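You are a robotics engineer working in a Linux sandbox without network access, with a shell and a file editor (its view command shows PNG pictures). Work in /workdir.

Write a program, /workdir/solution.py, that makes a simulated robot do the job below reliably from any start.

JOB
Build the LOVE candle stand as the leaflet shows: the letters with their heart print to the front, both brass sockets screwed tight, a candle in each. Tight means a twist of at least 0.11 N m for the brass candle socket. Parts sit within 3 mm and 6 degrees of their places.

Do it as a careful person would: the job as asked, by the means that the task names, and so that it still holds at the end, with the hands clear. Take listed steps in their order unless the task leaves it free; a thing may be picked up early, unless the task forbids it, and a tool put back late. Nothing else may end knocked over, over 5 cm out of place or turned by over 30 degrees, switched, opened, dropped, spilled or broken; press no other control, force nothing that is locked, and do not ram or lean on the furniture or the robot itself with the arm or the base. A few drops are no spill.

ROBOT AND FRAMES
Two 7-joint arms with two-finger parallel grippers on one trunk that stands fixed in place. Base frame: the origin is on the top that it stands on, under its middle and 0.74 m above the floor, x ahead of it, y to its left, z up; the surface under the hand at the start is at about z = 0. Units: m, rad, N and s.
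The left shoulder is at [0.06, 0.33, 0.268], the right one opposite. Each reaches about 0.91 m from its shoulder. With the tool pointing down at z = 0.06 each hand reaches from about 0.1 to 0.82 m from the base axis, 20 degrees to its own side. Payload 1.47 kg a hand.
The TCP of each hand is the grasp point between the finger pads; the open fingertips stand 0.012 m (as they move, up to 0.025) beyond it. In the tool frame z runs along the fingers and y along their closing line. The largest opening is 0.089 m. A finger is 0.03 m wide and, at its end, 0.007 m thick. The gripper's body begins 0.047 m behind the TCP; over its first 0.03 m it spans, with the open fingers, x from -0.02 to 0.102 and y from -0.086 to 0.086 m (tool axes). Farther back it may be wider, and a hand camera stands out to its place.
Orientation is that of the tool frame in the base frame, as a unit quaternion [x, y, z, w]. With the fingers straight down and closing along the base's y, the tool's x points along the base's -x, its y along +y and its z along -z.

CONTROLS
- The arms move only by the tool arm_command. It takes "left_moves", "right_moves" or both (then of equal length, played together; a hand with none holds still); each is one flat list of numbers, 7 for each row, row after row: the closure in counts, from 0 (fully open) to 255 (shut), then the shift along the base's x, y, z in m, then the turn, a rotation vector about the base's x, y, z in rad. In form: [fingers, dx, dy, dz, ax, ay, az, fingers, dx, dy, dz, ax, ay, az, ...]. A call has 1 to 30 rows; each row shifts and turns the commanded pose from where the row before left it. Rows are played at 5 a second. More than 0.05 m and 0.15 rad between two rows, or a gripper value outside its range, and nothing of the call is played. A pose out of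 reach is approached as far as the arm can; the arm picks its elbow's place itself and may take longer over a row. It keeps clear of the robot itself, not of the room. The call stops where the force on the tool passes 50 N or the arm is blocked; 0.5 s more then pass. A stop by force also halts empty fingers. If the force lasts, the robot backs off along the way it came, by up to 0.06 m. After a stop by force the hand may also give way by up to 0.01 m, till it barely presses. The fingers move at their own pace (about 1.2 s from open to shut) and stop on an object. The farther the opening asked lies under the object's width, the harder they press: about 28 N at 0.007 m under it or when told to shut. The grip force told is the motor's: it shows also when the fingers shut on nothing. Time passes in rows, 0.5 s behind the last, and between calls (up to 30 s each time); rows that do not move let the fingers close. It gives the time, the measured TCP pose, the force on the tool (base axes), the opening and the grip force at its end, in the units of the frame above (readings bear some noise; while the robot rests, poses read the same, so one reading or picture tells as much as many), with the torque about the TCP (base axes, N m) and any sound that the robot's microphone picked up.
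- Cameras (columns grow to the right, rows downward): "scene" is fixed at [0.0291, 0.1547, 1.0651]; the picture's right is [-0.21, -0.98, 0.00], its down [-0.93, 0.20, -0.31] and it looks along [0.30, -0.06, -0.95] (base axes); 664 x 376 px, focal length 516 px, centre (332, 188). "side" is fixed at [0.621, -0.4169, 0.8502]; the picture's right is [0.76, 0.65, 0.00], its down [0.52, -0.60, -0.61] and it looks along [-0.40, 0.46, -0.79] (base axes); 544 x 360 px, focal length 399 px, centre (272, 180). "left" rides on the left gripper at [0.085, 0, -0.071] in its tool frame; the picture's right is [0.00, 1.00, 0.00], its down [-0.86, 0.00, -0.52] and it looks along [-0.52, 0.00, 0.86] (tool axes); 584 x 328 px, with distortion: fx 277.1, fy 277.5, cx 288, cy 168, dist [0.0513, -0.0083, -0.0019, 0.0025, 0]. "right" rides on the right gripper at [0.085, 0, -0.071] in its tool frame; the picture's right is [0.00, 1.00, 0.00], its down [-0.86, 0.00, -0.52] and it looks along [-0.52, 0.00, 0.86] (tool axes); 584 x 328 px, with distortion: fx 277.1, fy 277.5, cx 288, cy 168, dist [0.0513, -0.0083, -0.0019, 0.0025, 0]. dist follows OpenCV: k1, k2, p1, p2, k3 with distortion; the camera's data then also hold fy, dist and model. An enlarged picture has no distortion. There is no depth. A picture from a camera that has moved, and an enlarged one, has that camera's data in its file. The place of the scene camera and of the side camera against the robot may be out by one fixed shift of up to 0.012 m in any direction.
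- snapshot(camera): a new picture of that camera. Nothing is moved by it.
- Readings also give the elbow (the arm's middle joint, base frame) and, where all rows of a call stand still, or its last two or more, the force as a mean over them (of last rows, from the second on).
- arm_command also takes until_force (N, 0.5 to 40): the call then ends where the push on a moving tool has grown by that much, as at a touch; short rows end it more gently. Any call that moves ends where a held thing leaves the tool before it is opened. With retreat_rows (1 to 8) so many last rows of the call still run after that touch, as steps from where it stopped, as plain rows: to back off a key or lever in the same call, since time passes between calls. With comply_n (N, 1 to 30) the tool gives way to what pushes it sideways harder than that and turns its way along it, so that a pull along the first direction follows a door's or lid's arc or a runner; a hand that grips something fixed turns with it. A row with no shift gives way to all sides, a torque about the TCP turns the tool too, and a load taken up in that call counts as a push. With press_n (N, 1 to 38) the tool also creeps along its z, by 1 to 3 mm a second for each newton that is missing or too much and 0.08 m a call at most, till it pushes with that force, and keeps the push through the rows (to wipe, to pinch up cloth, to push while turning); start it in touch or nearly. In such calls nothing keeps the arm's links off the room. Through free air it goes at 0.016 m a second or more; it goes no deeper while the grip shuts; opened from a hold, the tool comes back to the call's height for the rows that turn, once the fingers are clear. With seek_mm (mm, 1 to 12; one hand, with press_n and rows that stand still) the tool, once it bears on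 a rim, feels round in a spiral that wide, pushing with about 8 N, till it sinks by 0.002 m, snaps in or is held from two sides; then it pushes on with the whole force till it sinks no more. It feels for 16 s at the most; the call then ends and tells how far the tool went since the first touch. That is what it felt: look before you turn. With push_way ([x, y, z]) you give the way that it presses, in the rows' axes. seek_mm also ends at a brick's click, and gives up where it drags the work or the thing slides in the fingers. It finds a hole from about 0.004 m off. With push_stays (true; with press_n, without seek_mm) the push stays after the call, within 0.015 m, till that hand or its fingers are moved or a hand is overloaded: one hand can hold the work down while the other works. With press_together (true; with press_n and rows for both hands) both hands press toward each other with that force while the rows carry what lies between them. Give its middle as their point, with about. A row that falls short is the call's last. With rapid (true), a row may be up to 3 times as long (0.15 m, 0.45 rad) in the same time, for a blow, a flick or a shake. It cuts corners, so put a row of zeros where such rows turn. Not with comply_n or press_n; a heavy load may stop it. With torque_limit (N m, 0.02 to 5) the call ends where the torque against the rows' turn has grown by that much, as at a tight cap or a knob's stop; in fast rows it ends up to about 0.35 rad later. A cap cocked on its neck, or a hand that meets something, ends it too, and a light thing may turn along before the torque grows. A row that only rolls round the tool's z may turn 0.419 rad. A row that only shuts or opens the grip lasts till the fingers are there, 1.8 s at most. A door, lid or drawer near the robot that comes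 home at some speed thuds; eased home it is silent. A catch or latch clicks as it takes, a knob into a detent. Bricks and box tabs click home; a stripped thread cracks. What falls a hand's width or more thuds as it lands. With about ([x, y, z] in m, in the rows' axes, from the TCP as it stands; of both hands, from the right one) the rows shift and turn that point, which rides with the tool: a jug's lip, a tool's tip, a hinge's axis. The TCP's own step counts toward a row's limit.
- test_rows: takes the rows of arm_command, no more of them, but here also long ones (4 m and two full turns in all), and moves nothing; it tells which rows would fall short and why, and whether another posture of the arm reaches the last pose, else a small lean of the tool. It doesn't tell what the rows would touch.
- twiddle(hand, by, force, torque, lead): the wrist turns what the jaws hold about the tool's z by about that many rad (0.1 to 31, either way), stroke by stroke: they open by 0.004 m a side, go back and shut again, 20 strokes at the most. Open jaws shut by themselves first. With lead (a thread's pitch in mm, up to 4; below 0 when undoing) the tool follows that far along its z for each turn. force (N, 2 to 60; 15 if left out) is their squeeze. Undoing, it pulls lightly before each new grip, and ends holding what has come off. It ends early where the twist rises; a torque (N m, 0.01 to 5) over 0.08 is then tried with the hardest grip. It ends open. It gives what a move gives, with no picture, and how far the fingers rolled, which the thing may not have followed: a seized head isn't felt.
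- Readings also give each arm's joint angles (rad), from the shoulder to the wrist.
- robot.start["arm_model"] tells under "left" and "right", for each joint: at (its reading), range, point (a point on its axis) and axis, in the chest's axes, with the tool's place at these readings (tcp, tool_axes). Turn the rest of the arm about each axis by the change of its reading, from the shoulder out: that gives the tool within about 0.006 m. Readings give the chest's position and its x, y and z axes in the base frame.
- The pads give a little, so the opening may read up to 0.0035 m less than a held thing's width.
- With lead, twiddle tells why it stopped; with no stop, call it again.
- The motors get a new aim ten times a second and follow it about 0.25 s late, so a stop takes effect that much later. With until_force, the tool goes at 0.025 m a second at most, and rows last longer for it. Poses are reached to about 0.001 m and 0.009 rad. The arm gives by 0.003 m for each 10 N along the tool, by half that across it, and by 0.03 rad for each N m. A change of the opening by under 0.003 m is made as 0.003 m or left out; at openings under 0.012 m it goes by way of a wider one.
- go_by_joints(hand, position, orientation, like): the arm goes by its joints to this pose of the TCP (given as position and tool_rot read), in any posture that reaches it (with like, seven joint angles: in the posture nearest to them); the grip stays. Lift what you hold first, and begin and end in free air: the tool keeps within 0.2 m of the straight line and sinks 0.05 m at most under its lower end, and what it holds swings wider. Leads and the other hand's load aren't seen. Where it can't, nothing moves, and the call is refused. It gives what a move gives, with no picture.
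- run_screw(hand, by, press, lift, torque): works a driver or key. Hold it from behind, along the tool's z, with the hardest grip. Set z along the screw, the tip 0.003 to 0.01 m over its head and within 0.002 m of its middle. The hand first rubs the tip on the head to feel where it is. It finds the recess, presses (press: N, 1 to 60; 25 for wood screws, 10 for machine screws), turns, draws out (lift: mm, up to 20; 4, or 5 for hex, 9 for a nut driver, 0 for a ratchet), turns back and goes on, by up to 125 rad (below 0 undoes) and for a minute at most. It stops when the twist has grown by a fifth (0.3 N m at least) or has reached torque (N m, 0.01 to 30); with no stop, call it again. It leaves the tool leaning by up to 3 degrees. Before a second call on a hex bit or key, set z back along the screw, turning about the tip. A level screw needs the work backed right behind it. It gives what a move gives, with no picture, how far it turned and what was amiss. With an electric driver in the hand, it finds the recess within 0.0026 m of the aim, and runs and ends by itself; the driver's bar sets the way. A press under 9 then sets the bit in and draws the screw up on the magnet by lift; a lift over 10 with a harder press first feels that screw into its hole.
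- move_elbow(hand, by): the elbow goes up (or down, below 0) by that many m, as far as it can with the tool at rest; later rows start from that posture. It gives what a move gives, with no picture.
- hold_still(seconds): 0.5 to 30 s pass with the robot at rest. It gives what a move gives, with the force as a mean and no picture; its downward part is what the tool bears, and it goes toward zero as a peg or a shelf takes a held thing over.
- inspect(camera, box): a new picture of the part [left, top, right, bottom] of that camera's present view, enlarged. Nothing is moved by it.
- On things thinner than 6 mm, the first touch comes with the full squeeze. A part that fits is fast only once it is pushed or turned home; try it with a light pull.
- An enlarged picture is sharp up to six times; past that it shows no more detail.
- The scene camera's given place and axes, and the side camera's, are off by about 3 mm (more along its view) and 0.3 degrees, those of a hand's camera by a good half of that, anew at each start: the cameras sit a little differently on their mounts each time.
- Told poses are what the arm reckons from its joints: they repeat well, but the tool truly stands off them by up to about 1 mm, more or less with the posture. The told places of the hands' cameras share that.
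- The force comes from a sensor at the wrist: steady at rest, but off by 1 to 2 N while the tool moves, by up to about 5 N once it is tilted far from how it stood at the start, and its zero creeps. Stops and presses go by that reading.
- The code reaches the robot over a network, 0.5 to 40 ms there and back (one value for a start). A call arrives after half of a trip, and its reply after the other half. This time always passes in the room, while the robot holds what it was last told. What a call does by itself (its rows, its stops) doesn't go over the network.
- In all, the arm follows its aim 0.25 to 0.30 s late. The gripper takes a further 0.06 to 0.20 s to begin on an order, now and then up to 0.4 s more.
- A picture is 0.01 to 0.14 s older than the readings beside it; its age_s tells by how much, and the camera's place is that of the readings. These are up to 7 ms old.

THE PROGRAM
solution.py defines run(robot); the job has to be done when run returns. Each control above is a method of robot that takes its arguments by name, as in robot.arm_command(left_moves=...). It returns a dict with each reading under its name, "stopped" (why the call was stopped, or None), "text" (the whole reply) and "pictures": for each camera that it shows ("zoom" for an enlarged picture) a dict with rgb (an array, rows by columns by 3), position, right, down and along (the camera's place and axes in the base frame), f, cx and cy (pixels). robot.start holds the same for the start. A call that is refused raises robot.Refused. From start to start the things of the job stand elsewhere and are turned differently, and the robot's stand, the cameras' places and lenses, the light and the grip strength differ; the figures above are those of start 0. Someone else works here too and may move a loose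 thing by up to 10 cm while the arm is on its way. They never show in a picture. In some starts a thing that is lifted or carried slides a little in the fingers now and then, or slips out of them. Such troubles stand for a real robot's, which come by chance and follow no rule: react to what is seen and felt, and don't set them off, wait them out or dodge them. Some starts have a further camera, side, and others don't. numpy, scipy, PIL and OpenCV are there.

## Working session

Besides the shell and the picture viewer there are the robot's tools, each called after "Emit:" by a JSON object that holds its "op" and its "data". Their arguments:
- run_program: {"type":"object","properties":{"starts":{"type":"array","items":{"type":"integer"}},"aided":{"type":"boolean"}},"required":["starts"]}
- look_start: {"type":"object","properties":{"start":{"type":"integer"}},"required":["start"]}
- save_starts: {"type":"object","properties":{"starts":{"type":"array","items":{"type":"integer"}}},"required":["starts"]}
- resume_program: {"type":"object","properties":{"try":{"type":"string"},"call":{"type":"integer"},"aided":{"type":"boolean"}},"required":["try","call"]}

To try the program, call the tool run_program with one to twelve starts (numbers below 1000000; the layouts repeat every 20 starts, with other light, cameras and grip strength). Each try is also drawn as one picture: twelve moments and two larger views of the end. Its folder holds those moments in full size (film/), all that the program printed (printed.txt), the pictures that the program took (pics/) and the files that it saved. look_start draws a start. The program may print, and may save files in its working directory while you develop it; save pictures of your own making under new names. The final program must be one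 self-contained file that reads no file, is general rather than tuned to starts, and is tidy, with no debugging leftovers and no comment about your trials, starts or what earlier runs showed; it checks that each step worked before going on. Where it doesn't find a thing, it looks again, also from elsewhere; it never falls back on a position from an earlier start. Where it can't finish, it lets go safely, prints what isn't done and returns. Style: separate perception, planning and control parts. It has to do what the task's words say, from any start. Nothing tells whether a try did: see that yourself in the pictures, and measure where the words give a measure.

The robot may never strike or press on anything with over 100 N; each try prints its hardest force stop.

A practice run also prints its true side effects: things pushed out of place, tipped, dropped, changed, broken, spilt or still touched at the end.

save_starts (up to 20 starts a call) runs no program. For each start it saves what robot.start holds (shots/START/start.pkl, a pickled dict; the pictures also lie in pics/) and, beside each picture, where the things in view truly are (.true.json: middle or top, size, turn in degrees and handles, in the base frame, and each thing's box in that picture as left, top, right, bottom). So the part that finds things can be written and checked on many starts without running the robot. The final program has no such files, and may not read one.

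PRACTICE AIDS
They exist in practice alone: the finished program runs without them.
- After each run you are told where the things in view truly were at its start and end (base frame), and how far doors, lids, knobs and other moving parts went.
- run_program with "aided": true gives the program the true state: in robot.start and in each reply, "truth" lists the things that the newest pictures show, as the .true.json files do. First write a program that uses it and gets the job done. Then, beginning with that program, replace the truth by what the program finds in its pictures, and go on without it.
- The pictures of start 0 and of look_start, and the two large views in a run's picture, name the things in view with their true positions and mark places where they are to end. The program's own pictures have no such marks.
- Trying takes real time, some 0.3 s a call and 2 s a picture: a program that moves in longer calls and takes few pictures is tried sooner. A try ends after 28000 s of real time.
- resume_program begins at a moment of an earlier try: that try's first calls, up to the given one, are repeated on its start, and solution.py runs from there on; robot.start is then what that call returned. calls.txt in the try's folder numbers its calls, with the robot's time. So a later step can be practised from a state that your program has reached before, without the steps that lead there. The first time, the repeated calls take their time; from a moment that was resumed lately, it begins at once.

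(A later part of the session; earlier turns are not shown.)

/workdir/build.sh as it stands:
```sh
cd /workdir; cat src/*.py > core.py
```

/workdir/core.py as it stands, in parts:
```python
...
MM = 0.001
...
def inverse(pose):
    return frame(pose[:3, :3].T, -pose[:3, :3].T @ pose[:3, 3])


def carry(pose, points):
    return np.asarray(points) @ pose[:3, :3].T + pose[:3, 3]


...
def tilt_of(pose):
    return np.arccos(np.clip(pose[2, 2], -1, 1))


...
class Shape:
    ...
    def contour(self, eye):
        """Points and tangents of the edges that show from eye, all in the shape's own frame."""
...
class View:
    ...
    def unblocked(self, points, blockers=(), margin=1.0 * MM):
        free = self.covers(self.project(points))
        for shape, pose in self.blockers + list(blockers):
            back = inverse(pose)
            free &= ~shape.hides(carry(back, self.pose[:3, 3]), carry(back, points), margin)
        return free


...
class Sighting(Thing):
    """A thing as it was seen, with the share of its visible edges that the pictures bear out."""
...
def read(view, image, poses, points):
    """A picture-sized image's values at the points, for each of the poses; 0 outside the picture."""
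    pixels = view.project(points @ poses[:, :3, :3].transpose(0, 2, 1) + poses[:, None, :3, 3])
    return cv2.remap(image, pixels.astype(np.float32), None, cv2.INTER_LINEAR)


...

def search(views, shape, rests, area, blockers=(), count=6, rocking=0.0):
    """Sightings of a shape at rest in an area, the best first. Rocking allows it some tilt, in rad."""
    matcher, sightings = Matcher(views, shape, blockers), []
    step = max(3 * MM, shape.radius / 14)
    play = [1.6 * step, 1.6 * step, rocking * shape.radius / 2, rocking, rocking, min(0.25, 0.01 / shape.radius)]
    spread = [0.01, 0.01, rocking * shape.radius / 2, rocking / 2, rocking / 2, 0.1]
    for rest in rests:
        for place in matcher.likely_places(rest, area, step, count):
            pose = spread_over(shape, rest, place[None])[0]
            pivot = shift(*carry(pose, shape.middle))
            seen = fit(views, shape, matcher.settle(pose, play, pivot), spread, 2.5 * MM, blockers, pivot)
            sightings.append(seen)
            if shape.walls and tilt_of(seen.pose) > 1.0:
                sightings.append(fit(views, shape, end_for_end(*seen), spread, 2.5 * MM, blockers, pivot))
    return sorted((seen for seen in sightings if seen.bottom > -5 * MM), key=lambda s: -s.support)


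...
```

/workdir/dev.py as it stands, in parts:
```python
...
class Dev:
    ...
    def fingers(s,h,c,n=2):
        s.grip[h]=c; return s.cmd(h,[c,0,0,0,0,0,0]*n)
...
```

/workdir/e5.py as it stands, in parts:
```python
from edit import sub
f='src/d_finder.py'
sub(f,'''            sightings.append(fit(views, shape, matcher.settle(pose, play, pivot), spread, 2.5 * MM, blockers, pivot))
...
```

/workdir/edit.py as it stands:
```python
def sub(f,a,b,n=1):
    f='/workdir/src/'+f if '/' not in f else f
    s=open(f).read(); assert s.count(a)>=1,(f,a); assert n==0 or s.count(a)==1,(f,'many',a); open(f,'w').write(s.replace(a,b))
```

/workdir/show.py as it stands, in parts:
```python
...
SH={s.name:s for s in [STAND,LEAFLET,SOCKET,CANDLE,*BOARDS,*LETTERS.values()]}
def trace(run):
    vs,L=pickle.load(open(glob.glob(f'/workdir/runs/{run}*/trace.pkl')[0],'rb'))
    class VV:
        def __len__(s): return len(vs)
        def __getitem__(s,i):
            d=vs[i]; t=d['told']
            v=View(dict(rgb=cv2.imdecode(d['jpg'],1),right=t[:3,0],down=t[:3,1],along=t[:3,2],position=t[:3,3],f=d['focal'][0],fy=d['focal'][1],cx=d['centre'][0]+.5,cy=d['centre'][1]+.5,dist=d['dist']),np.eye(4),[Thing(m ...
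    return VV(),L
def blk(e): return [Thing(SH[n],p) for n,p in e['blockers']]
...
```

```bash
cd /workdir && python show.py 048_start328 28 29 58 59 >/dev/null; python t_ph.py
```

```text
144
029/129 #184 O z-17 t47 b-33 all0.59 close0.67 n94 col-0.81
029/129 #226 O z21 t101 b0 all0.73 close0.58 n281 col0.54
029/129 #249 O z20 t101 b-0 all0.73 close0.57 n281 col0.71
029/155 #238 candle z29 t0 b29 all0.68 close0.63 n224 col0.36
031/129 #20 O z21 t101 b0 all0.72 close0.63 n292 col0.71
031/129 #28 O z11 t0 b0 all0.71 close0.61 n282 col0.87
035/223 #221 candle z10 t90 b-0 all0.84 close0.82 n204 col-0.20
035/223 #223 candle z11 t90 b0 all0.94 close0.88 n206 col-0.24
035/223 #225 candle z11 t91 b-1 all0.77 close0.78 n226 col-0.53
035/223 #229 candle z10 t90 b-0 all0.88 close0.89 n204 col-0.41
035/230 #154 candle z25 t89 b14 all0.88 close0.86 n211 col-0.52
040/302 #183 candle z12 t91 b-0 all0.67 close0.76 n226 col-0.37
040/302 #185 candle z29 t114 b-20 all0.51 close0.62 n92 col-0.19
040/305 #136 O z11 t0 b-0 all0.75 close0.62 n280 col0.81
040/316 #141 V z23 t104 b-20 all0.66 close0.68 n304 col0.83
044/311 #48 candle z1 t0 b1 all0.72 close0.73 n224 col0.80
045/302 #24 candle z35 t30 b30 all0.52 close0.68 n148 col-0.03
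045/302 #47 candle z50 t33 b45 all0.51 close0.80 n189 col-0.08
045/302 #76 candle z30 t47 b22 all0.61 close0.82 n169 col-0.20
045/302 #104 candle z9 t89 b-1 all0.78 close0.83 n220 col-0.55
045/302 #106 candle z9 t90 b-1 all0.84 close0.82 n226 col-0.63
046/319 #116 O z19 t90 b-0 all0.74 close0.68 n280 col0.59
046/319 #118 O z6 t91 b-1 all0.70 close0.62 n238 col0.50
046/319 #120 O z12 t0 b1 all0.72 close0.72 n282 col0.72
046/319 #269 candle z60 t34 b55 all0.70 close0.71 n178 col0.50
046/319 #271 candle z1 t0 b1 all0.75 close0.68 n224 col0.77
046/324 #293 O z12 t0 b1 all0.73 close0.62 n280 col0.82
046/327 #249 candle z15 t21 b11 all0.56 close0.77 n141 col-0.19
046/327 #264 candle z11 t89 b1 all0.88 close0.88 n226 col-0.20
046/327 #266 candle z10 t90 b-0 all0.87 close0.85 n220 col-0.69
046/328 #305 candle z20 t43 b13 all0.73 close0.00 n0 col0.03
046/328 #418 candle z15 t4 b14 all0.48 close0.62 n188 col-0.04
046/328 #500 candle z31 t41 b24 all0.55 close0.74 n129 col-0.02
046/328 #510 candle z67 t52 b59 all0.63 close0.77 n194 col-0.04
046/328 #545 candle z11 t43 b4 all0.67 close0.72 n90 col0.25
046/328 #611 candle z51 t52 b43 all0.56 close0.77 n194 col0.01
048/328 #29 candle z18 t43 b11 all0.70 close0.77 n95 col0.33
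048/328 #59 candle z27 t43 b20 all0.70 close0.00 n0 col0.05
048/328 #99 candle z-0 t23 b-5 all0.44 close0.61 n129 col0.03
048/328 #103 candle z10 t90 b-0 all0.83 close0.78 n227 col-0.31
048/328 #105 candle z8 t91 b-3 all0.86 close0.90 n226 col-0.47
048/328 #107 candle z10 t89 b-0 all0.85 close0.95 n224 col-0.47
048/328 #109 candle z1 t3 b1 all0.66 close0.79 n224 col0.74
```

View /workdir/tmp/a.png

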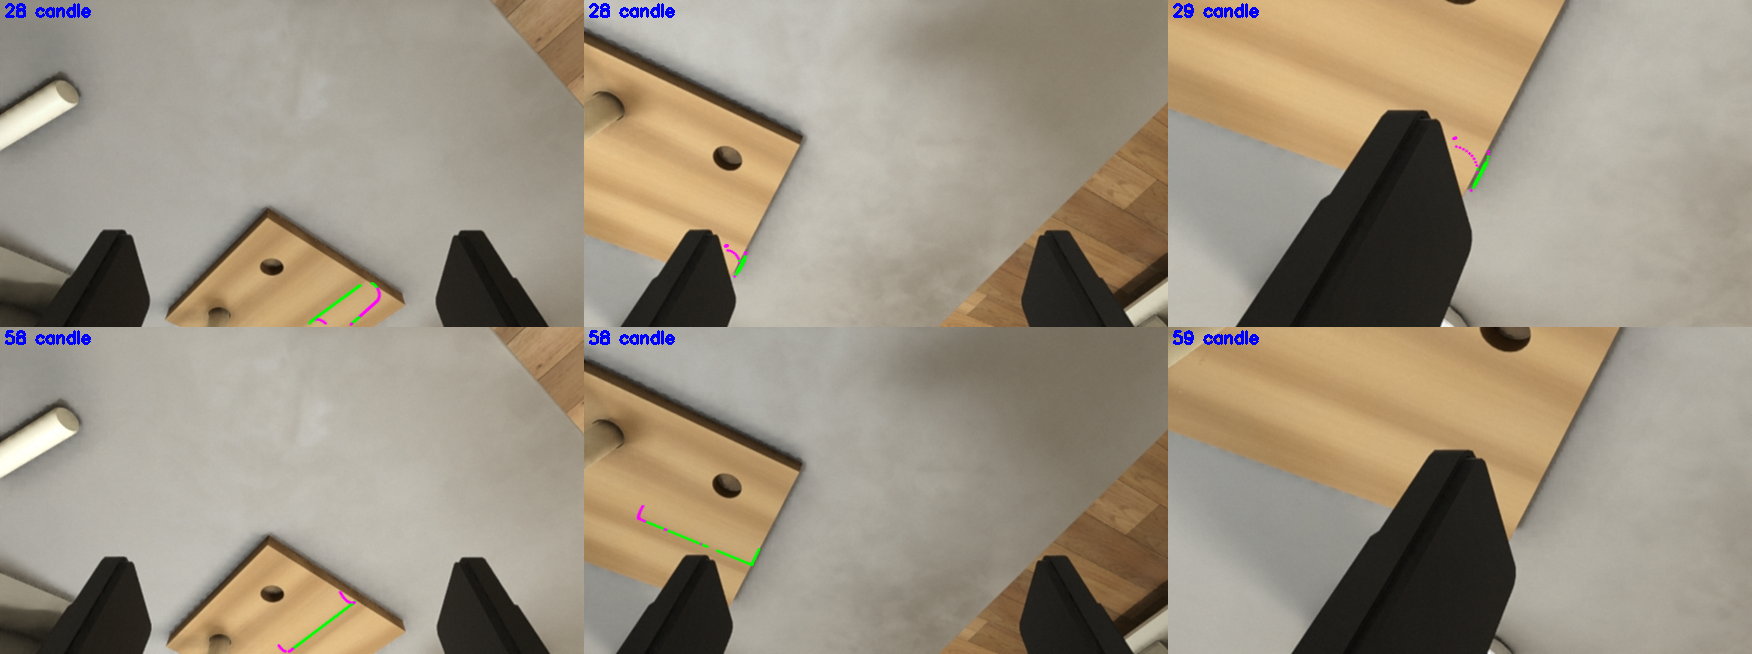

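```bash
cd /workdir && cat > t_ph2.py <<'EOF'
from show import *
import glob,os
from multiprocessing import Pool
def one(d):
    run=os.path.basename(os.path.dirname(d)); V,L=trace(run); out=[]
    for i,e in enumerate(L):
        if e['kind']=='fit' and len(e['views'])>2 and len(e['spread'])==6 and abs(e['spread'][2]-3*MM)<1e-9:
            sh=SH[e['shape']]; vs=[V[k] for k in e['views']]; B=blk(e); P=e['pose']
            al=Sighting(sh,P,vs,B).support; cl=Sighting(sh,P,vs[-1:],B).support
            if al<0.64 and not (tilt_of(P)<0.1 and cl>0.64): continue
            sh_=[np.mean(v.unblocked(carry(P,sh.contour(carry(inverse(P),v.pose[:3,3]))[0]),B)) for v in vs]
            out.append((np.mean(sh_),f'{run[:3]}/{run[9:]} #{i} {sh.name} z{P[2,3]*1e3:.0f} t{np.degrees(tilt_of(P)):.0f} all{al:.2f} shown '+' '.join(f'{s:.2f}' for s in sh_)))
    return out
with Pool(2) as p:
    R=[l for o in p.imap(one,sorted(glob.glob('runs/03[0-9]*/trace.pkl')+glob.glob('runs/04*/trace.pkl')+glob.glob('runs/029*/trace.pkl'))) for l in o]
print(len(R))
for m,l in sorted(R)[:22]: print(f'{m:.2f}',l)
EOF
python t_ph2.py
```

```text
133
0.09 046/328 #305 candle z20 t43 all0.73 shown 0.27 0.00 0.00
0.12 048/328 #59 candle z27 t43 all0.70 shown 0.35 0.00 0.00
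0.47 046/324 #70 socket z14 t89 all0.85 shown 0.87 0.27 0.27
0.49 046/328 #545 candle z11 t43 all0.67 shown 0.56 0.46 0.45
0.49 046/324 #68 socket z14 t90 all0.90 shown 0.87 0.30 0.30
0.52 048/328 #29 candle z18 t43 all0.70 shown 0.58 0.49 0.47
0.67 046/324 #66 socket z14 t90 all0.86 shown 0.87 0.56 0.56
0.74 034/218 #106 L z33 t90 all0.94 shown 0.63 0.79 0.79
0.75 046/319 #172 V z32 t90 all0.85 shown 0.78 0.73 0.73
0.77 034/207 #252 candle z28 t1 all0.76 shown 0.65 0.83 0.83
0.81 029/163 #37 socket z15 t91 all0.94 shown 0.71 0.87 0.87
0.82 035/230 #102 V z39 t79 all0.79 shown 0.74 0.85 0.85
0.83 046/326 #184 E z20 t89 all0.83 shown 0.83 0.83 0.83
0.83 040/305 #34 socket z27 t0 all0.83 shown 0.83 0.83 0.83
0.83 034/218 #35 socket z27 t1 all0.88 shown 0.83 0.83 0.83
0.84 035/223 #176 E z6 t90 all0.92 shown 0.88 0.50 1.00 1.00
0.86 032/163 #19 socket z15 t90 all0.86 shown 0.72 0.93 0.93
0.86 029/163 #96 socket z15 t90 all0.87 shown 0.73 0.93 0.93
0.87 029/163 #57 socket z15 t90 all0.87 shown 0.74 0.94 0.94
0.88 029/163 #77 socket z15 t90 all0.88 shown 0.74 0.94 0.94
0.89 035/223 #219 candle z10 t90 all0.88 shown 1.00 0.66 1.00
0.89 035/218 #245 V z6 t90 all0.88 shown 1.00 0.66 1.00
```

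```bash
cd /workdir && python - <<'EOF'
from edit import sub
sub('src/d_finder.py','''def search(views, shape, rests, area, blockers=(), count=6, rocking=0.0):
    """Sightings of a shape at rest in an area, the best first. Rocking allows it some tilt, in rad."""
''','''def is_framed(views, shape, pose):
    """Whether one of the views has most of the shape's outline in its frame and clear of the fingers."""
    outlines = (shape.contour(carry(inverse(pose), view.pose[:3, 3]))[0] for view in views)
    return any(view.unblocked(carry(pose, outline)).mean() > 0.65 for view, outline in zip(views, outlines))


def search(views, shape, rests, area, blockers=(), count=6, rocking=0.0):
    """Sightings of a shape at rest in an area, the best first.

    Rocking allows it some tilt, in rad. A short stretch of its outline then fits almost any edge, and does not count.
    """
''')
sub('src/d_finder.py','''    return sorted((seen for seen in sightings if seen.bottom > -5 * MM), key=lambda s: -s.support)
''','''    sightings = [seen for seen in sightings if seen.bottom > -5 * MM and (not rocking or is_framed(views, *seen))]
    return sorted(sightings, key=lambda s: -s.support)
''')
EOF
sh build.sh; awk 'length>120' core.py | wc -l
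sed -i 's/sh_=\[np.mean(v.unblocked(carry(P,sh.contour(carry(inverse(P),v.pose\[:3,3\]))\[0\]),B)) for v in vs\]/sh_=[float(is_framed(vs[:-1],sh,P))]/' t_ph2.py; python t_ph2.py | head -8; cp shim_resume2.py solution.py
```

```text
0
133
0.00 046/328 #305 candle z20 t43 all0.73 shown 0.00
0.00 048/328 #29 candle z18 t43 all0.70 shown 0.00
0.00 048/328 #59 candle z27 t43 all0.70 shown 0.00
1.00 029/129 #205 O z21 t101 all0.76 shown 1.00
1.00 029/129 #226 O z21 t101 all0.73 shown 1.00
1.00 029/129 #249 O z20 t101 all0.73 shown 1.00
1.00 029/150 #108 E z30 t110 all0.82 shown 1.00
```

Emit:
{"op": "resume_program", "data": {"try": "046_start328", "call": 871, "aided": true}}

```text
start 328: the program ran to its end; ended at 1693 s after 203 calls; force stops 0; side effects: none; picture: runs/049_start328/film.png
truly, at the start (base frame, m): letter stand middle [0.264, 0.04, 0.017], turned -72.0 degrees; block letter l middle [0.35, 0.31, 0.045], turned -90.0 degrees; block letter o middle [0.24, 0.31, 0.045], turned -90.0 degrees; block letter v middle [0.35, 0.41, 0.045], turned -90.0 degrees; block letter e middle [0.24, 0.41, 0.045], turned -90.0 degrees; battery taper candle middle [0.362, -0.2, 0.063], turned -90.0 degrees; battery taper candle middle [0.362, -0.29, 0.063], turned -90.0 degrees; brass candle socket middle [0.267, -0.2, 0.032], turned -90.0 degrees; brass candle socket middle [0.276, -0.297, 0.032], turned -36.0 degrees; leaflet middle [0.551, 0.074, 0.133], turned -86.0 degrees; letter board middle [0.295, 0.36, 0.008], turned -90.0 degrees; candle board middle [0.312, -0.245, 0.008], turned -90.0 degrees
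truly, at the end (base frame, m): letter stand middle [0.268, 0.037, 0.017], turned -73.0 degrees; block letter l middle [0.249, 0.122, 0.057], turned -72.0 degrees; block letter o middle [0.267, 0.066, 0.057], turned -72.0 degrees; block letter v middle [0.284, 0.012, 0.057], turned -73.0 degrees; block letter e middle [0.301, -0.044, 0.057], turned -72.0 degrees; battery taper candle middle [0.223, 0.18, 0.099], turned -19.0 degrees; battery taper candle middle [0.313, -0.106, 0.099], turned -80.0 degrees; brass candle socket middle [0.223, 0.18, 0.044], turned 168.0 degrees; brass candle socket middle [0.313, -0.107, 0.044], turned -43.0 degrees; letter board middle [0.295, 0.36, 0.008], turned -90.0 degrees; candle board middle [0.312, -0.245, 0.008], turned -90.0 degrees; leaflet middle [0.551, 0.074, 0.133], turned -86.0 degrees
== stand_aside t1543 
== stand_aside t1603 
Done.
 go_by_joints t1693 r tool(420.0 -363.9 300.4 h180) w88.8 ey-0.34 j4 2.22  True
Done.
```

```bash
cd /workdir && sh build.sh && cp core.py solution.py && rm -rf src_w9b && cp -r src src_w9b && python -c "import ast,sys; ast.parse(open('solution.py').read()); print('ok')" && head -40 solution.py && grep -n "open(\|truth\|pickle\|import " solution.py; md5sum solution.py; ls runs | tail -3
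```

```text
ok
"""Builds the LOVE candle stand: two brass sockets, four letters, two candles.

The file has five parts: geometry (frames and the parts' shapes), perception,
planning, control, and the job that ties them together. Poses are 4 x 4
matrices in the robot's base frame; units are m, rad and N.
"""
import collections
import dataclasses
import functools
import itertools

import cv2
import numpy as np
from scipy.optimize import least_squares
from scipy.spatial import ConvexHull, KDTree
from scipy.spatial.transform import Rotation

# =============================================================================
# Geometry: frames
# =============================================================================

MM = 0.001
UP = np.array([0.0, 0.0, 1.0])


def frame(rotation=np.eye(3), position=(0, 0, 0)):
    pose = np.eye(4)
    pose[:3, :3], pose[:3, 3] = rotation, position
    return pose


def shift(x=0.0, y=0.0, z=0.0):
    return frame(position=(x, y, z))


def turn(x=0.0, y=0.0, z=0.0):
    return frame(Rotation.from_rotvec([x, y, z]).as_matrix())


def nudge(step):
7:import collections
8:import dataclasses
9:import functools
10:import itertools
12:import cv2
13:import numpy as np
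14:from scipy.optimize import least_squares
15:from scipy.spatial import ConvexHull, KDTree
16:from scipy.spatial.transform import Rotation
cb026901d9a6ce9745b5e4afad567042  solution.py
046_start335
048_start328
049_start328
```

Emit:
{"op": "run_program", "data": {"starts": [1020,1024,1026,1031], "aided": false}}

```text
start 1020: the program ran to its end; ended at 763 s after 532 calls; force stops 0; side effects: none; picture: runs/050_start1020/film.png
truly, at the start (base frame, m): letter stand middle [0.326, 0.118, 0.017], turned -79.0 degrees; block letter l middle [0.403, 0.402, 0.045], turned -85.0 degrees; block letter o middle [0.294, 0.391, 0.045], turned -85.0 degrees; block letter v middle [0.394, 0.501, 0.045], turned -85.0 degrees; block letter e middle [0.284, 0.491, 0.045], turned -85.0 degrees; battery taper candle middle [0.43, -0.219, 0.063], turned -123.0 degrees; battery taper candle middle [0.381, -0.295, 0.063], turned -123.0 degrees; brass candle socket middle [0.35, -0.167, 0.032], turned -123.0 degrees; brass candle socket middle [0.301, -0.243, 0.032], turned -123.0 degrees; leaflet middle [0.618, 0.061, 0.133], turned -92.0 degrees; letter board middle [0.344, 0.446, 0.008], turned -85.0 degrees; candle board middle [0.364, -0.23, 0.008], turned -123.0 degrees
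truly, at the end (base frame, m): letter stand middle [0.328, 0.116, 0.017], turned -80.0 degrees; block letter l middle [0.321, 0.203, 0.057], turned -80.0 degrees; block letter o middle [0.331, 0.145, 0.057], turned -80.0 degrees; block letter v middle [0.341, 0.088, 0.057], turned -81.0 degrees; block letter e middle [0.351, 0.031, 0.057], turned -81.0 degrees; battery taper candle middle [0.353, -0.032, 0.099], turned -65.0 degrees; battery taper candle middle [0.302, 0.264, 0.099], turned -33.0 degrees; brass candle socket middle [0.353, -0.032, 0.044], turned -111.0 degrees; brass candle socket middle [0.303, 0.264, 0.044], turned -133.0 degrees; candle board middle [0.364, -0.23, 0.008], turned -123.0 degrees; letter board middle [0.344, 0.446, 0.008], turned -85.0 degrees
Setback: the socket is not where it was.
Done.

start 1024: the program ran to its end; ended at 668 s after 463 calls; force stops 0; side effects: none; picture: runs/050_start1024/film.png
truly, at the start (base frame, m): letter stand middle [0.265, -0.001, 0.017], turned 106.0 degrees; block letter l middle [0.35, 0.28, 0.045], turned -100.0 degrees; block letter o middle [0.242, 0.298, 0.045], turned -100.0 degrees; block letter v middle [0.367, 0.379, 0.045], turned -100.0 degrees; block letter e middle [0.259, 0.397, 0.045], turned -100.0 degrees; battery taper candle middle [0.383, -0.247, 0.063], turned -81.0 degrees; battery taper candle middle [0.397, -0.336, 0.063], turned -81.0 degrees; brass candle socket middle [0.29, -0.262, 0.032], turned -81.0 degrees; brass candle socket middle [0.303, -0.351, 0.032], turned -81.0 degrees; leaflet middle [0.561, 0.04, 0.133], turned -84.0 degrees; letter board middle [0.305, 0.339, 0.008], turned -100.0 degrees; candle board middle [0.341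, -0.3, 0.008], turned -81.0 degrees
truly, at the end (base frame, m): letter stand middle [0.267, -0.003, 0.017], turned 106.0 degrees; block letter l middle [0.284, -0.088, 0.057], turned 106.0 degrees; block letter o middle [0.268, -0.032, 0.057], turned 106.0 degrees; block letter v middle [0.251, 0.023, 0.057], turned 107.0 degrees; block letter e middle [0.235, 0.079, 0.057], turned 106.0 degrees; battery taper candle middle [0.31, -0.146, 0.099], turned 12.0 degrees; battery taper candle middle [0.226, 0.141, 0.099], turned -22.0 degrees; brass candle socket middle [0.225, 0.141, 0.044], turned -95.0 degrees; brass candle socket middle [0.309, -0.147, 0.044], turned 127.0 degrees; letter board middle [0.305, 0.339, 0.008], turned -100.0 degrees; candle board middle [0.341, -0.3, 0.008], turned -81.0 degrees; leaflet middle [0.561, 0.04, 0.133], turned -84.0 degrees
Done.

start 1026: the program ran to its end; ended at 695 s after 495 calls; force stops 0; side effects: none; picture: runs/050_start1026/film.png
truly, at the start (base frame, m): letter stand middle [0.367, -0.051, 0.017], turned -89.0 degrees; block letter l middle [0.4, 0.21, 0.045], turned -90.0 degrees; block letter o middle [0.29, 0.21, 0.045], turned -90.0 degrees; block letter v middle [0.4, 0.31, 0.045], turned -90.0 degrees; block letter e middle [0.29, 0.31, 0.045], turned -90.0 degrees; battery taper candle middle [0.406, -0.309, 0.063], turned -96.0 degrees; battery taper candle middle [0.396, -0.398, 0.063], turned -96.0 degrees; brass candle socket middle [0.324, -0.316, 0.032], turned 70.0 degrees; brass candle socket middle [0.301, -0.388, 0.032], turned -96.0 degrees; candle board middle [0.351, -0.348, 0.008], turned -96.0 degrees; letter board middle [0.345, 0.26, 0.008], turned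 -90.0 degrees; leaflet middle [0.614, -0.086, 0.133], turned -89.0 degrees
truly, at the end (base frame, m): letter stand middle [0.366, -0.06, 0.017], turned -89.0 degrees; block letter l middle [0.373, 0.027, 0.057], turned -89.0 degrees; block letter o middle [0.374, -0.031, 0.057], turned -89.0 degrees; block letter v middle [0.375, -0.089, 0.057], turned -89.0 degrees; block letter e middle [0.376, -0.147, 0.057], turned -89.0 degrees; battery taper candle middle [0.369, -0.209, 0.099], turned 6.0 degrees; battery taper candle middle [0.364, 0.091, 0.099], turned 6.0 degrees; brass candle socket middle [0.369, -0.21, 0.044], turned 149.0 degrees; brass candle socket middle [0.363, 0.09, 0.044], turned 112.0 degrees; letter board middle [0.345, 0.26, 0.008], turned -90.0 degrees; candle board middle [0.351, -0.348, 0.008], turned -96.0 degrees
Setback: the socket is not where it was.
Done.

start 1031: the program ran to its end; ended at 722 s after 506 calls; force stops 0; side effects: none; picture: runs/050_start1031/film.png
truly, at the start (base frame, m): letter stand middle [0.315, -0.059, 0.017], turned -58.0 degrees; block letter l middle [0.4, 0.194, 0.045], turned -88.0 degrees; block letter o middle [0.291, 0.189, 0.045], turned -88.0 degrees; block letter v middle [0.396, 0.294, 0.045], turned -88.0 degrees; block letter e middle [0.286, 0.289, 0.045], turned -88.0 degrees; battery taper candle middle [0.42, -0.303, 0.063], turned -73.0 degrees; battery taper candle middle [0.446, -0.389, 0.063], turned -73.0 degrees; brass candle socket middle [0.329, -0.33, 0.032], turned -73.0 degrees; brass candle socket middle [0.355, -0.416, 0.032], turned -73.0 degrees; leaflet middle [0.6, -0.014, 0.133], turned -86.0 degrees; candle board middle [0.385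, -0.36, 0.008], turned -73.0 degrees; letter board middle [0.343, 0.241, 0.008], turned -88.0 degrees
truly, at the end (base frame, m): letter stand middle [0.31, -0.06, 0.017], turned -58.0 degrees; block letter l middle [0.271, 0.019, 0.057], turned -59.0 degrees; block letter o middle [0.302, -0.031, 0.057], turned -58.0 degrees; block letter v middle [0.332, -0.081, 0.057], turned -58.0 degrees; block letter e middle [0.363, -0.13, 0.057], turned -58.0 degrees; battery taper candle middle [0.389, -0.187, 0.099], turned 16.0 degrees; battery taper candle middle [0.232, 0.068, 0.099], turned 48.0 degrees; brass candle socket middle [0.389, -0.187, 0.044], turned 130.0 degrees; brass candle socket middle [0.232, 0.068, 0.044], turned -137.0 degrees; candle board middle [0.385, -0.36, 0.008], turned -73.0 degrees; letter board middle [0.343, 0.241, 0.008], turned -88.0 degrees; leaflet middle [0.6, -0.014, 0.133], turned -86.0 degrees
Setback: the socket is not where it was.
Done.
```

View /workdir/runs/050_start1024/film.png

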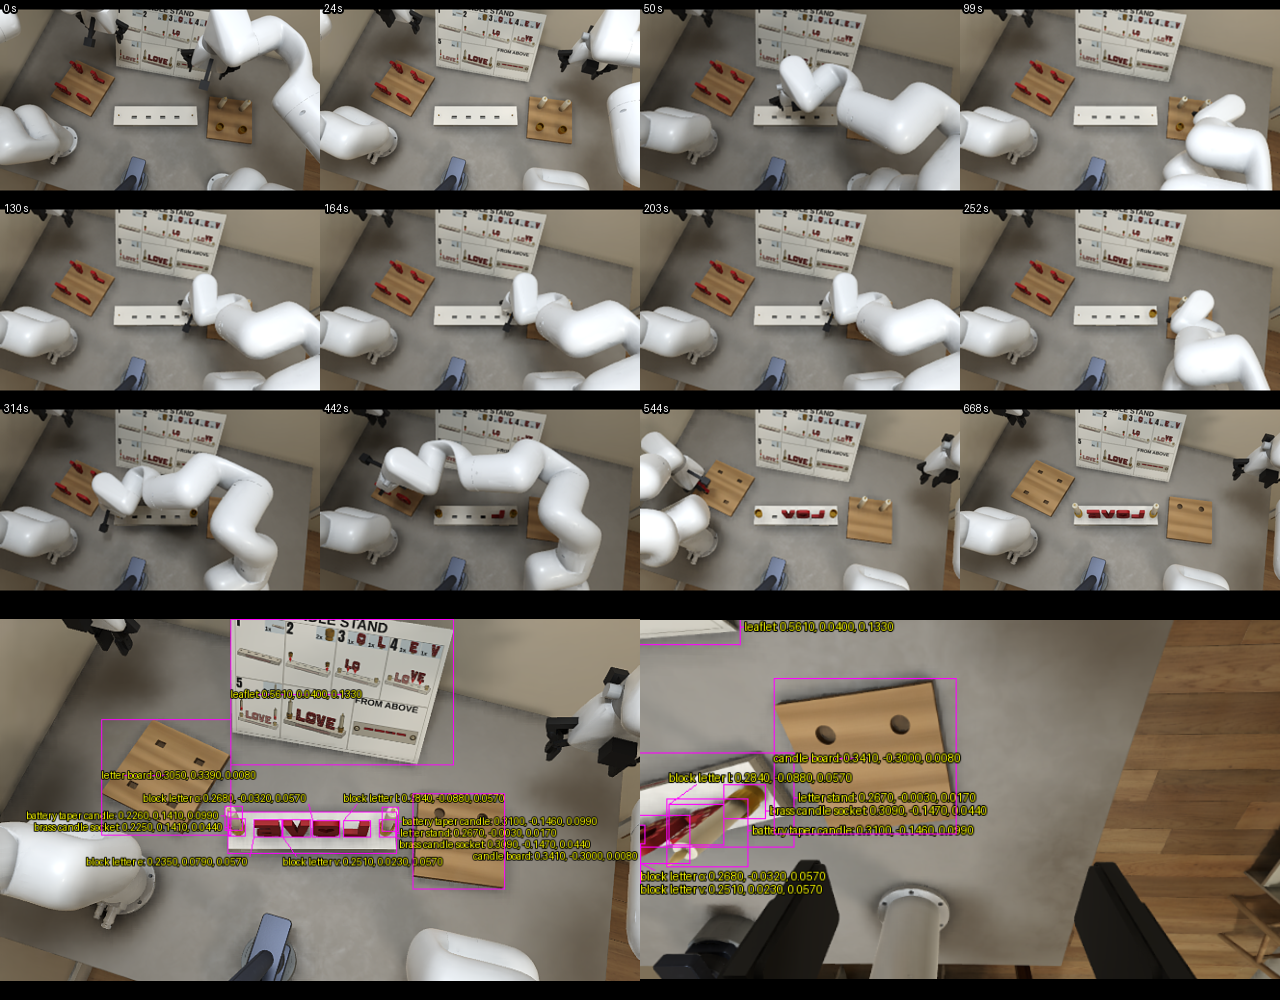

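Emit:
{"op": "run_program", "data": {"starts": [1021,1025,1027,1028,1032,1037], "aided": false}}

```text
start 1021: the program ran to its end; ended at 702 s after 484 calls; force stops 0; side effects: none; picture: runs/051_start1021/film.png
truly, at the start (base frame, m): letter stand middle [0.327, -0.026, 0.017], turned -78.0 degrees; block letter l middle [0.339, 0.243, 0.045], turned -111.0 degrees; block letter o middle [0.237, 0.282, 0.045], turned -111.0 degrees; block letter v middle [0.376, 0.336, 0.045], turned -111.0 degrees; block letter e middle [0.273, 0.376, 0.045], turned -111.0 degrees; battery taper candle middle [0.345, -0.265, 0.063], turned -90.0 degrees; battery taper candle middle [0.345, -0.355, 0.063], turned -90.0 degrees; brass candle socket middle [0.25, -0.265, 0.032], turned -90.0 degrees; brass candle socket middle [0.25, -0.355, 0.032], turned -90.0 degrees; leaflet middle [0.556, -0.032, 0.133], turned -92.0 degrees; candle board middle [0.295, -0.31, 0.008], turned -90.0 degrees; letter board middle [0.306, 0.309, 0.008], turned -111.0 degrees
truly, at the end (base frame, m): letter stand middle [0.325, -0.024, 0.017], turned -79.0 degrees; block letter l middle [0.316, 0.063, 0.057], turned -79.0 degrees; block letter o middle [0.327, 0.005, 0.057], turned -78.0 degrees; block letter v middle [0.338, -0.05, 0.057], turned -79.0 degrees; block letter e middle [0.349, -0.108, 0.057], turned -79.0 degrees; battery taper candle middle [0.295, 0.124, 0.099], turned -15.0 degrees; battery taper candle middle [0.355, -0.171, 0.099], turned -19.0 degrees; brass candle socket middle [0.295, 0.123, 0.044], turned 45.0 degrees; brass candle socket middle [0.354, -0.171, 0.044], turned -153.0 degrees; letter board middle [0.306, 0.31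, 0.008], turned -111.0 degrees; candle board middle [0.295, -0.31, 0.008], turned -90.0 degrees
Done.

start 1025: the program ran to its end; ended at 633 s after 444 calls; force stops 0; side effects: none; picture: runs/051_start1025/film.png
truly, at the start (base frame, m): letter stand middle [0.306, 0.039, 0.017], turned -73.0 degrees; block letter l middle [0.397, 0.298, 0.045], turned -108.0 degrees; block letter o middle [0.292, 0.332, 0.045], turned -108.0 degrees; block letter v middle [0.428, 0.393, 0.045], turned -108.0 degrees; block letter e middle [0.323, 0.428, 0.045], turned -108.0 degrees; battery taper candle middle [0.439, -0.231, 0.063], turned -97.0 degrees; battery taper candle middle [0.428, -0.32, 0.063], turned -97.0 degrees; brass candle socket middle [0.353, -0.207, 0.032], turned 136.0 degrees; brass candle socket middle [0.333, -0.309, 0.032], turned -97.0 degrees; candle board middle [0.384, -0.27, 0.008], turned -97.0 degrees; leaflet middle [0.625, 0.11, 0.133], turned -90.0 degrees; letter board middle [0.36, 0.363, 0.008], turned -108.0 degrees
truly, at the end (base frame, m): letter stand middle [0.307, 0.04, 0.017], turned -74.0 degrees; block letter l middle [0.291, 0.126, 0.057], turned -74.0 degrees; block letter o middle [0.307, 0.07, 0.057], turned -74.0 degrees; block letter v middle [0.324, 0.014, 0.057], turned -74.0 degrees; block letter e middle [0.339, -0.042, 0.057], turned -74.0 degrees; battery taper candle middle [0.265, 0.184, 0.099], turned 6.0 degrees; battery taper candle middle [0.349, -0.104, 0.099], turned -24.0 degrees; brass candle socket middle [0.266, 0.184, 0.044], turned -178.0 degrees; brass candle socket middle [0.349, -0.104, 0.044], turned -82.0 degrees; letter board middle [0.36, 0.363, 0.008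], turned -108.0 degrees; candle board middle [0.384, -0.27, 0.008], turned -97.0 degrees; leaflet middle [0.625, 0.11, 0.133], turned -90.0 degrees
Done.

start 1027: the program ran to its end; ended at 923 s after 611 calls; force stops 0; side effects: none; picture: runs/051_start1027/film.png
truly, at the start (base frame, m): letter stand middle [0.309, 0.068, 0.017], turned -51.0 degrees; block letter l middle [0.425, 0.388, 0.045], turned -68.0 degrees; block letter o middle [0.323, 0.347, 0.045], turned -68.0 degrees; block letter v middle [0.388, 0.481, 0.045], turned -68.0 degrees; block letter e middle [0.286, 0.44, 0.045], turned -68.0 degrees; battery taper candle middle [0.439, -0.17, 0.063], turned -98.0 degrees; battery taper candle middle [0.426, -0.259, 0.063], turned -98.0 degrees; brass candle socket middle [0.345, -0.156, 0.032], turned -98.0 degrees; brass candle socket middle [0.332, -0.245, 0.032], turned -98.0 degrees; leaflet middle [0.606, 0.096, 0.133], turned -88.0 degrees; letter board middle [0.356, 0.414, 0.008], turned -68.0 degrees; candle board middle [0.383, -0.207, 0.008], turned -98.0 degrees
truly, at the end (base frame, m): letter stand middle [0.307, 0.068, 0.017], turned -51.0 degrees; block letter l middle [0.259, 0.141, 0.057], turned -51.0 degrees; block letter o middle [0.296, 0.096, 0.057], turned -51.0 degrees; block letter v middle [0.332, 0.051, 0.057], turned -51.0 degrees; block letter e middle [0.369, 0.006, 0.057], turned -51.0 degrees; battery taper candle middle [0.401, -0.048, 0.099], turned -19.0 degrees; battery taper candle middle [0.214, 0.185, 0.099], turned -129.0 degrees; brass candle socket middle [0.213, 0.185, 0.044], turned -32.0 degrees; brass candle socket middle [0.402, -0.048, 0.044], turned 125.0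 degrees; letter board middle [0.355, 0.414, 0.008], turned -68.0 degrees; candle board middle [0.383, -0.207, 0.008], turned -98.0 degrees
Setback: the L has slipped out of the fingers.
Done.

start 1028: the program ran to its end; ended at 811 s after 583 calls; force stops 0; side effects: none; picture: runs/051_start1028/film.png
truly, at the start (base frame, m): letter stand middle [0.264, 0.04, 0.017], turned -72.0 degrees; block letter l middle [0.35, 0.31, 0.045], turned -90.0 degrees; block letter o middle [0.24, 0.31, 0.045], turned -90.0 degrees; block letter v middle [0.35, 0.41, 0.045], turned -90.0 degrees; block letter e middle [0.24, 0.41, 0.045], turned -90.0 degrees; battery taper candle middle [0.362, -0.2, 0.063], turned -90.0 degrees; battery taper candle middle [0.362, -0.29, 0.063], turned -90.0 degrees; brass candle socket middle [0.267, -0.2, 0.032], turned -90.0 degrees; brass candle socket middle [0.276, -0.297, 0.032], turned -36.0 degrees; letter board middle [0.295, 0.36, 0.008], turned -90.0 degrees; candle board middle [0.312, -0.245, 0.008], turned -90.0 degrees; leaflet middle [0.551, 0.074, 0.133], turned -86.0 degrees
truly, at the end (base frame, m): letter stand middle [0.265, 0.04, 0.017], turned -73.0 degrees; block letter l middle [0.246, 0.125, 0.057], turned -73.0 degrees; block letter o middle [0.264, 0.069, 0.057], turned -72.0 degrees; block letter v middle [0.282, 0.014, 0.057], turned -72.0 degrees; block letter e middle [0.299, -0.04, 0.057], turned -73.0 degrees; battery taper candle middle [0.31, -0.103, 0.099], turned -45.0 degrees; battery taper candle middle [0.22, 0.183, 0.099], turned 7.0 degrees; brass candle socket middle [0.22, 0.183, 0.044], turned 162.0 degrees; brass candle socket middle [0.31, -0.103, 0.044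], turned -36.0 degrees; letter board middle [0.295, 0.36, 0.008], turned -90.0 degrees; candle board middle [0.312, -0.245, 0.008], turned -90.0 degrees; leaflet middle [0.551, 0.074, 0.133], turned -86.0 degrees
Done.

start 1032: the program ran to its end; ended at 796 s after 554 calls; force stops 0; side effects: none; picture: runs/051_start1032/film.png
truly, at the start (base frame, m): letter stand middle [0.322, 0.044, 0.017], turned 81.0 degrees; block letter l middle [0.421, 0.317, 0.045], turned -78.0 degrees; block letter o middle [0.313, 0.294, 0.045], turned -78.0 degrees; block letter v middle [0.4, 0.415, 0.045], turned -78.0 degrees; block letter e middle [0.292, 0.392, 0.045], turned -78.0 degrees; battery taper candle middle [0.42, -0.256, 0.063], turned -106.0 degrees; battery taper candle middle [0.395, -0.342, 0.063], turned -106.0 degrees; brass candle socket middle [0.328, -0.23, 0.032], turned -106.0 degrees; brass candle socket middle [0.303, -0.316, 0.032], turned -106.0 degrees; leaflet middle [0.622, 0.078, 0.133], turned -90.0 degrees; letter board middle [0.356, 0.355, 0.008], turned -78.0 degrees; candle board middle [0.359, -0.285, 0.008], turned -106.0 degrees
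truly, at the end (base frame, m): letter stand middle [0.32, 0.043, 0.017], turned 81.0 degrees; block letter l middle [0.299, -0.041, 0.057], turned 81.0 degrees; block letter o middle [0.308, 0.016, 0.057], turned 81.0 degrees; block letter v middle [0.317, 0.073, 0.057], turned 81.0 degrees; block letter e middle [0.325, 0.13, 0.057], turned 81.0 degrees; battery taper candle middle [0.343, 0.192, 0.099], turned -36.0 degrees; battery taper candle middle [0.298, -0.105, 0.099], turned -6.0 degrees; brass candle socket middle [0.343, 0.191, 0.044], turned -58.0 degrees; brass candle socket middle [0.298, -0.105, 0.044], turned -139.0 degrees; candle board middle [0.359, -0.285, 0.008], turned -106.0 degrees; letter board middle [0.355, 0.355, 0.008], turned -78.0 degrees
Setback: the socket is not where it was.
Done.

start 1037: the program ran to its end; ended at 720 s after 504 calls; force stops 0; side effects: none; picture: runs/051_start1037/film.png
truly, at the start (base frame, m): letter stand middle [0.318, -0.079, 0.017], turned 60.0 degrees; block letter l middle [0.404, 0.203, 0.045], turned -93.0 degrees; block letter o middle [0.295, 0.208, 0.045], turned -93.0 degrees; block letter v middle [0.41, 0.303, 0.045], turned -93.0 degrees; block letter e middle [0.3, 0.309, 0.045], turned -93.0 degrees; battery taper candle middle [0.429, -0.371, 0.063], turned -97.0 degrees; battery taper candle middle [0.419, -0.46, 0.063], turned -97.0 degrees; brass candle socket middle [0.335, -0.36, 0.032], turned -97.0 degrees; brass candle socket middle [0.324, -0.449, 0.032], turned -97.0 degrees; leaflet middle [0.59, -0.133, 0.133], turned -90.0 degrees; candle board middle [0.374, -0.41, 0.008], turned -97.0 degrees; letter board middle [0.352, 0.256, 0.008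], turned -93.0 degrees
truly, at the end (base frame, m): letter stand middle [0.32, -0.077, 0.017], turned 60.0 degrees; block letter l middle [0.269, -0.147, 0.057], turned 60.0 degrees; block letter o middle [0.299, -0.097, 0.057], turned 60.0 degrees; block letter v middle [0.328, -0.048, 0.057], turned 60.0 degrees; block letter e middle [0.357, 0.002, 0.057], turned 60.0 degrees; battery taper candle middle [0.396, 0.053, 0.099], turned -44.0 degrees; battery taper candle middle [0.244, -0.206, 0.099], turned -23.0 degrees; brass candle socket middle [0.244, -0.206, 0.044], turned 13.0 degrees; brass candle socket middle [0.396, 0.053, 0.044], turned -157.0 degrees; candle board middle [0.374, -0.41, 0.008], turned -97.0 degrees; letter board middle [0.352, 0.256, 0.008], turned -93.0 degrees; leaflet middle [0.59, -0.133, 0.133], turned -90.0 degrees
Done.
```

Emit:
{"op": "look_start", "data": {"start": 4}}

```text
time_s: 0.0
left_position: [0.4106, 0.2137, 0.3278]
left_tool_rot: [-0.001, 1.0, 0.0, 0.0]
left_ft_force: [0.0, 0.0, 0.0]
left_torque: [0.0, 0.0, 0.0]
left_width: 0.0888
left_gripper_force: 0.1
left_joint angles: [0.651, -0.387, -0.269, 2.122, -0.103, 1.395, -2.721]
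left_elbow: [0.0171, 0.3801, 0.558]
right_position: [0.4314, -0.1688, 0.291]
right_tool_rot: [0.0, 1.0, 0.0, 0.001]
right_ft_force: [0.0, 0.0, 0.0]
right_torque: [0.0, 0.0, 0.0]
right_width: 0.0888
right_gripper_force: 0.2
right_joint angles: [1.492, -0.447, -0.906, 2.107, -0.36, 1.335, -2.417]
right_elbow: [0.0941, -0.4309, 0.5459]
chest position: [0.0002, 0.0001, 0.268]
chest axes: [[1.0, 0.0004, 0.0], [-0.0004, 1.0, 0.0], [0.0, 0.0, 1.0]]
head pan, tilt: [0.042, 1.093]
pictures: runs/052_start4/pics/000_scene.png, runs/052_start4/pics/000_right.png, runs/052_start4/pics/000_left.png, runs/052_start4/pics/000_side.png
```

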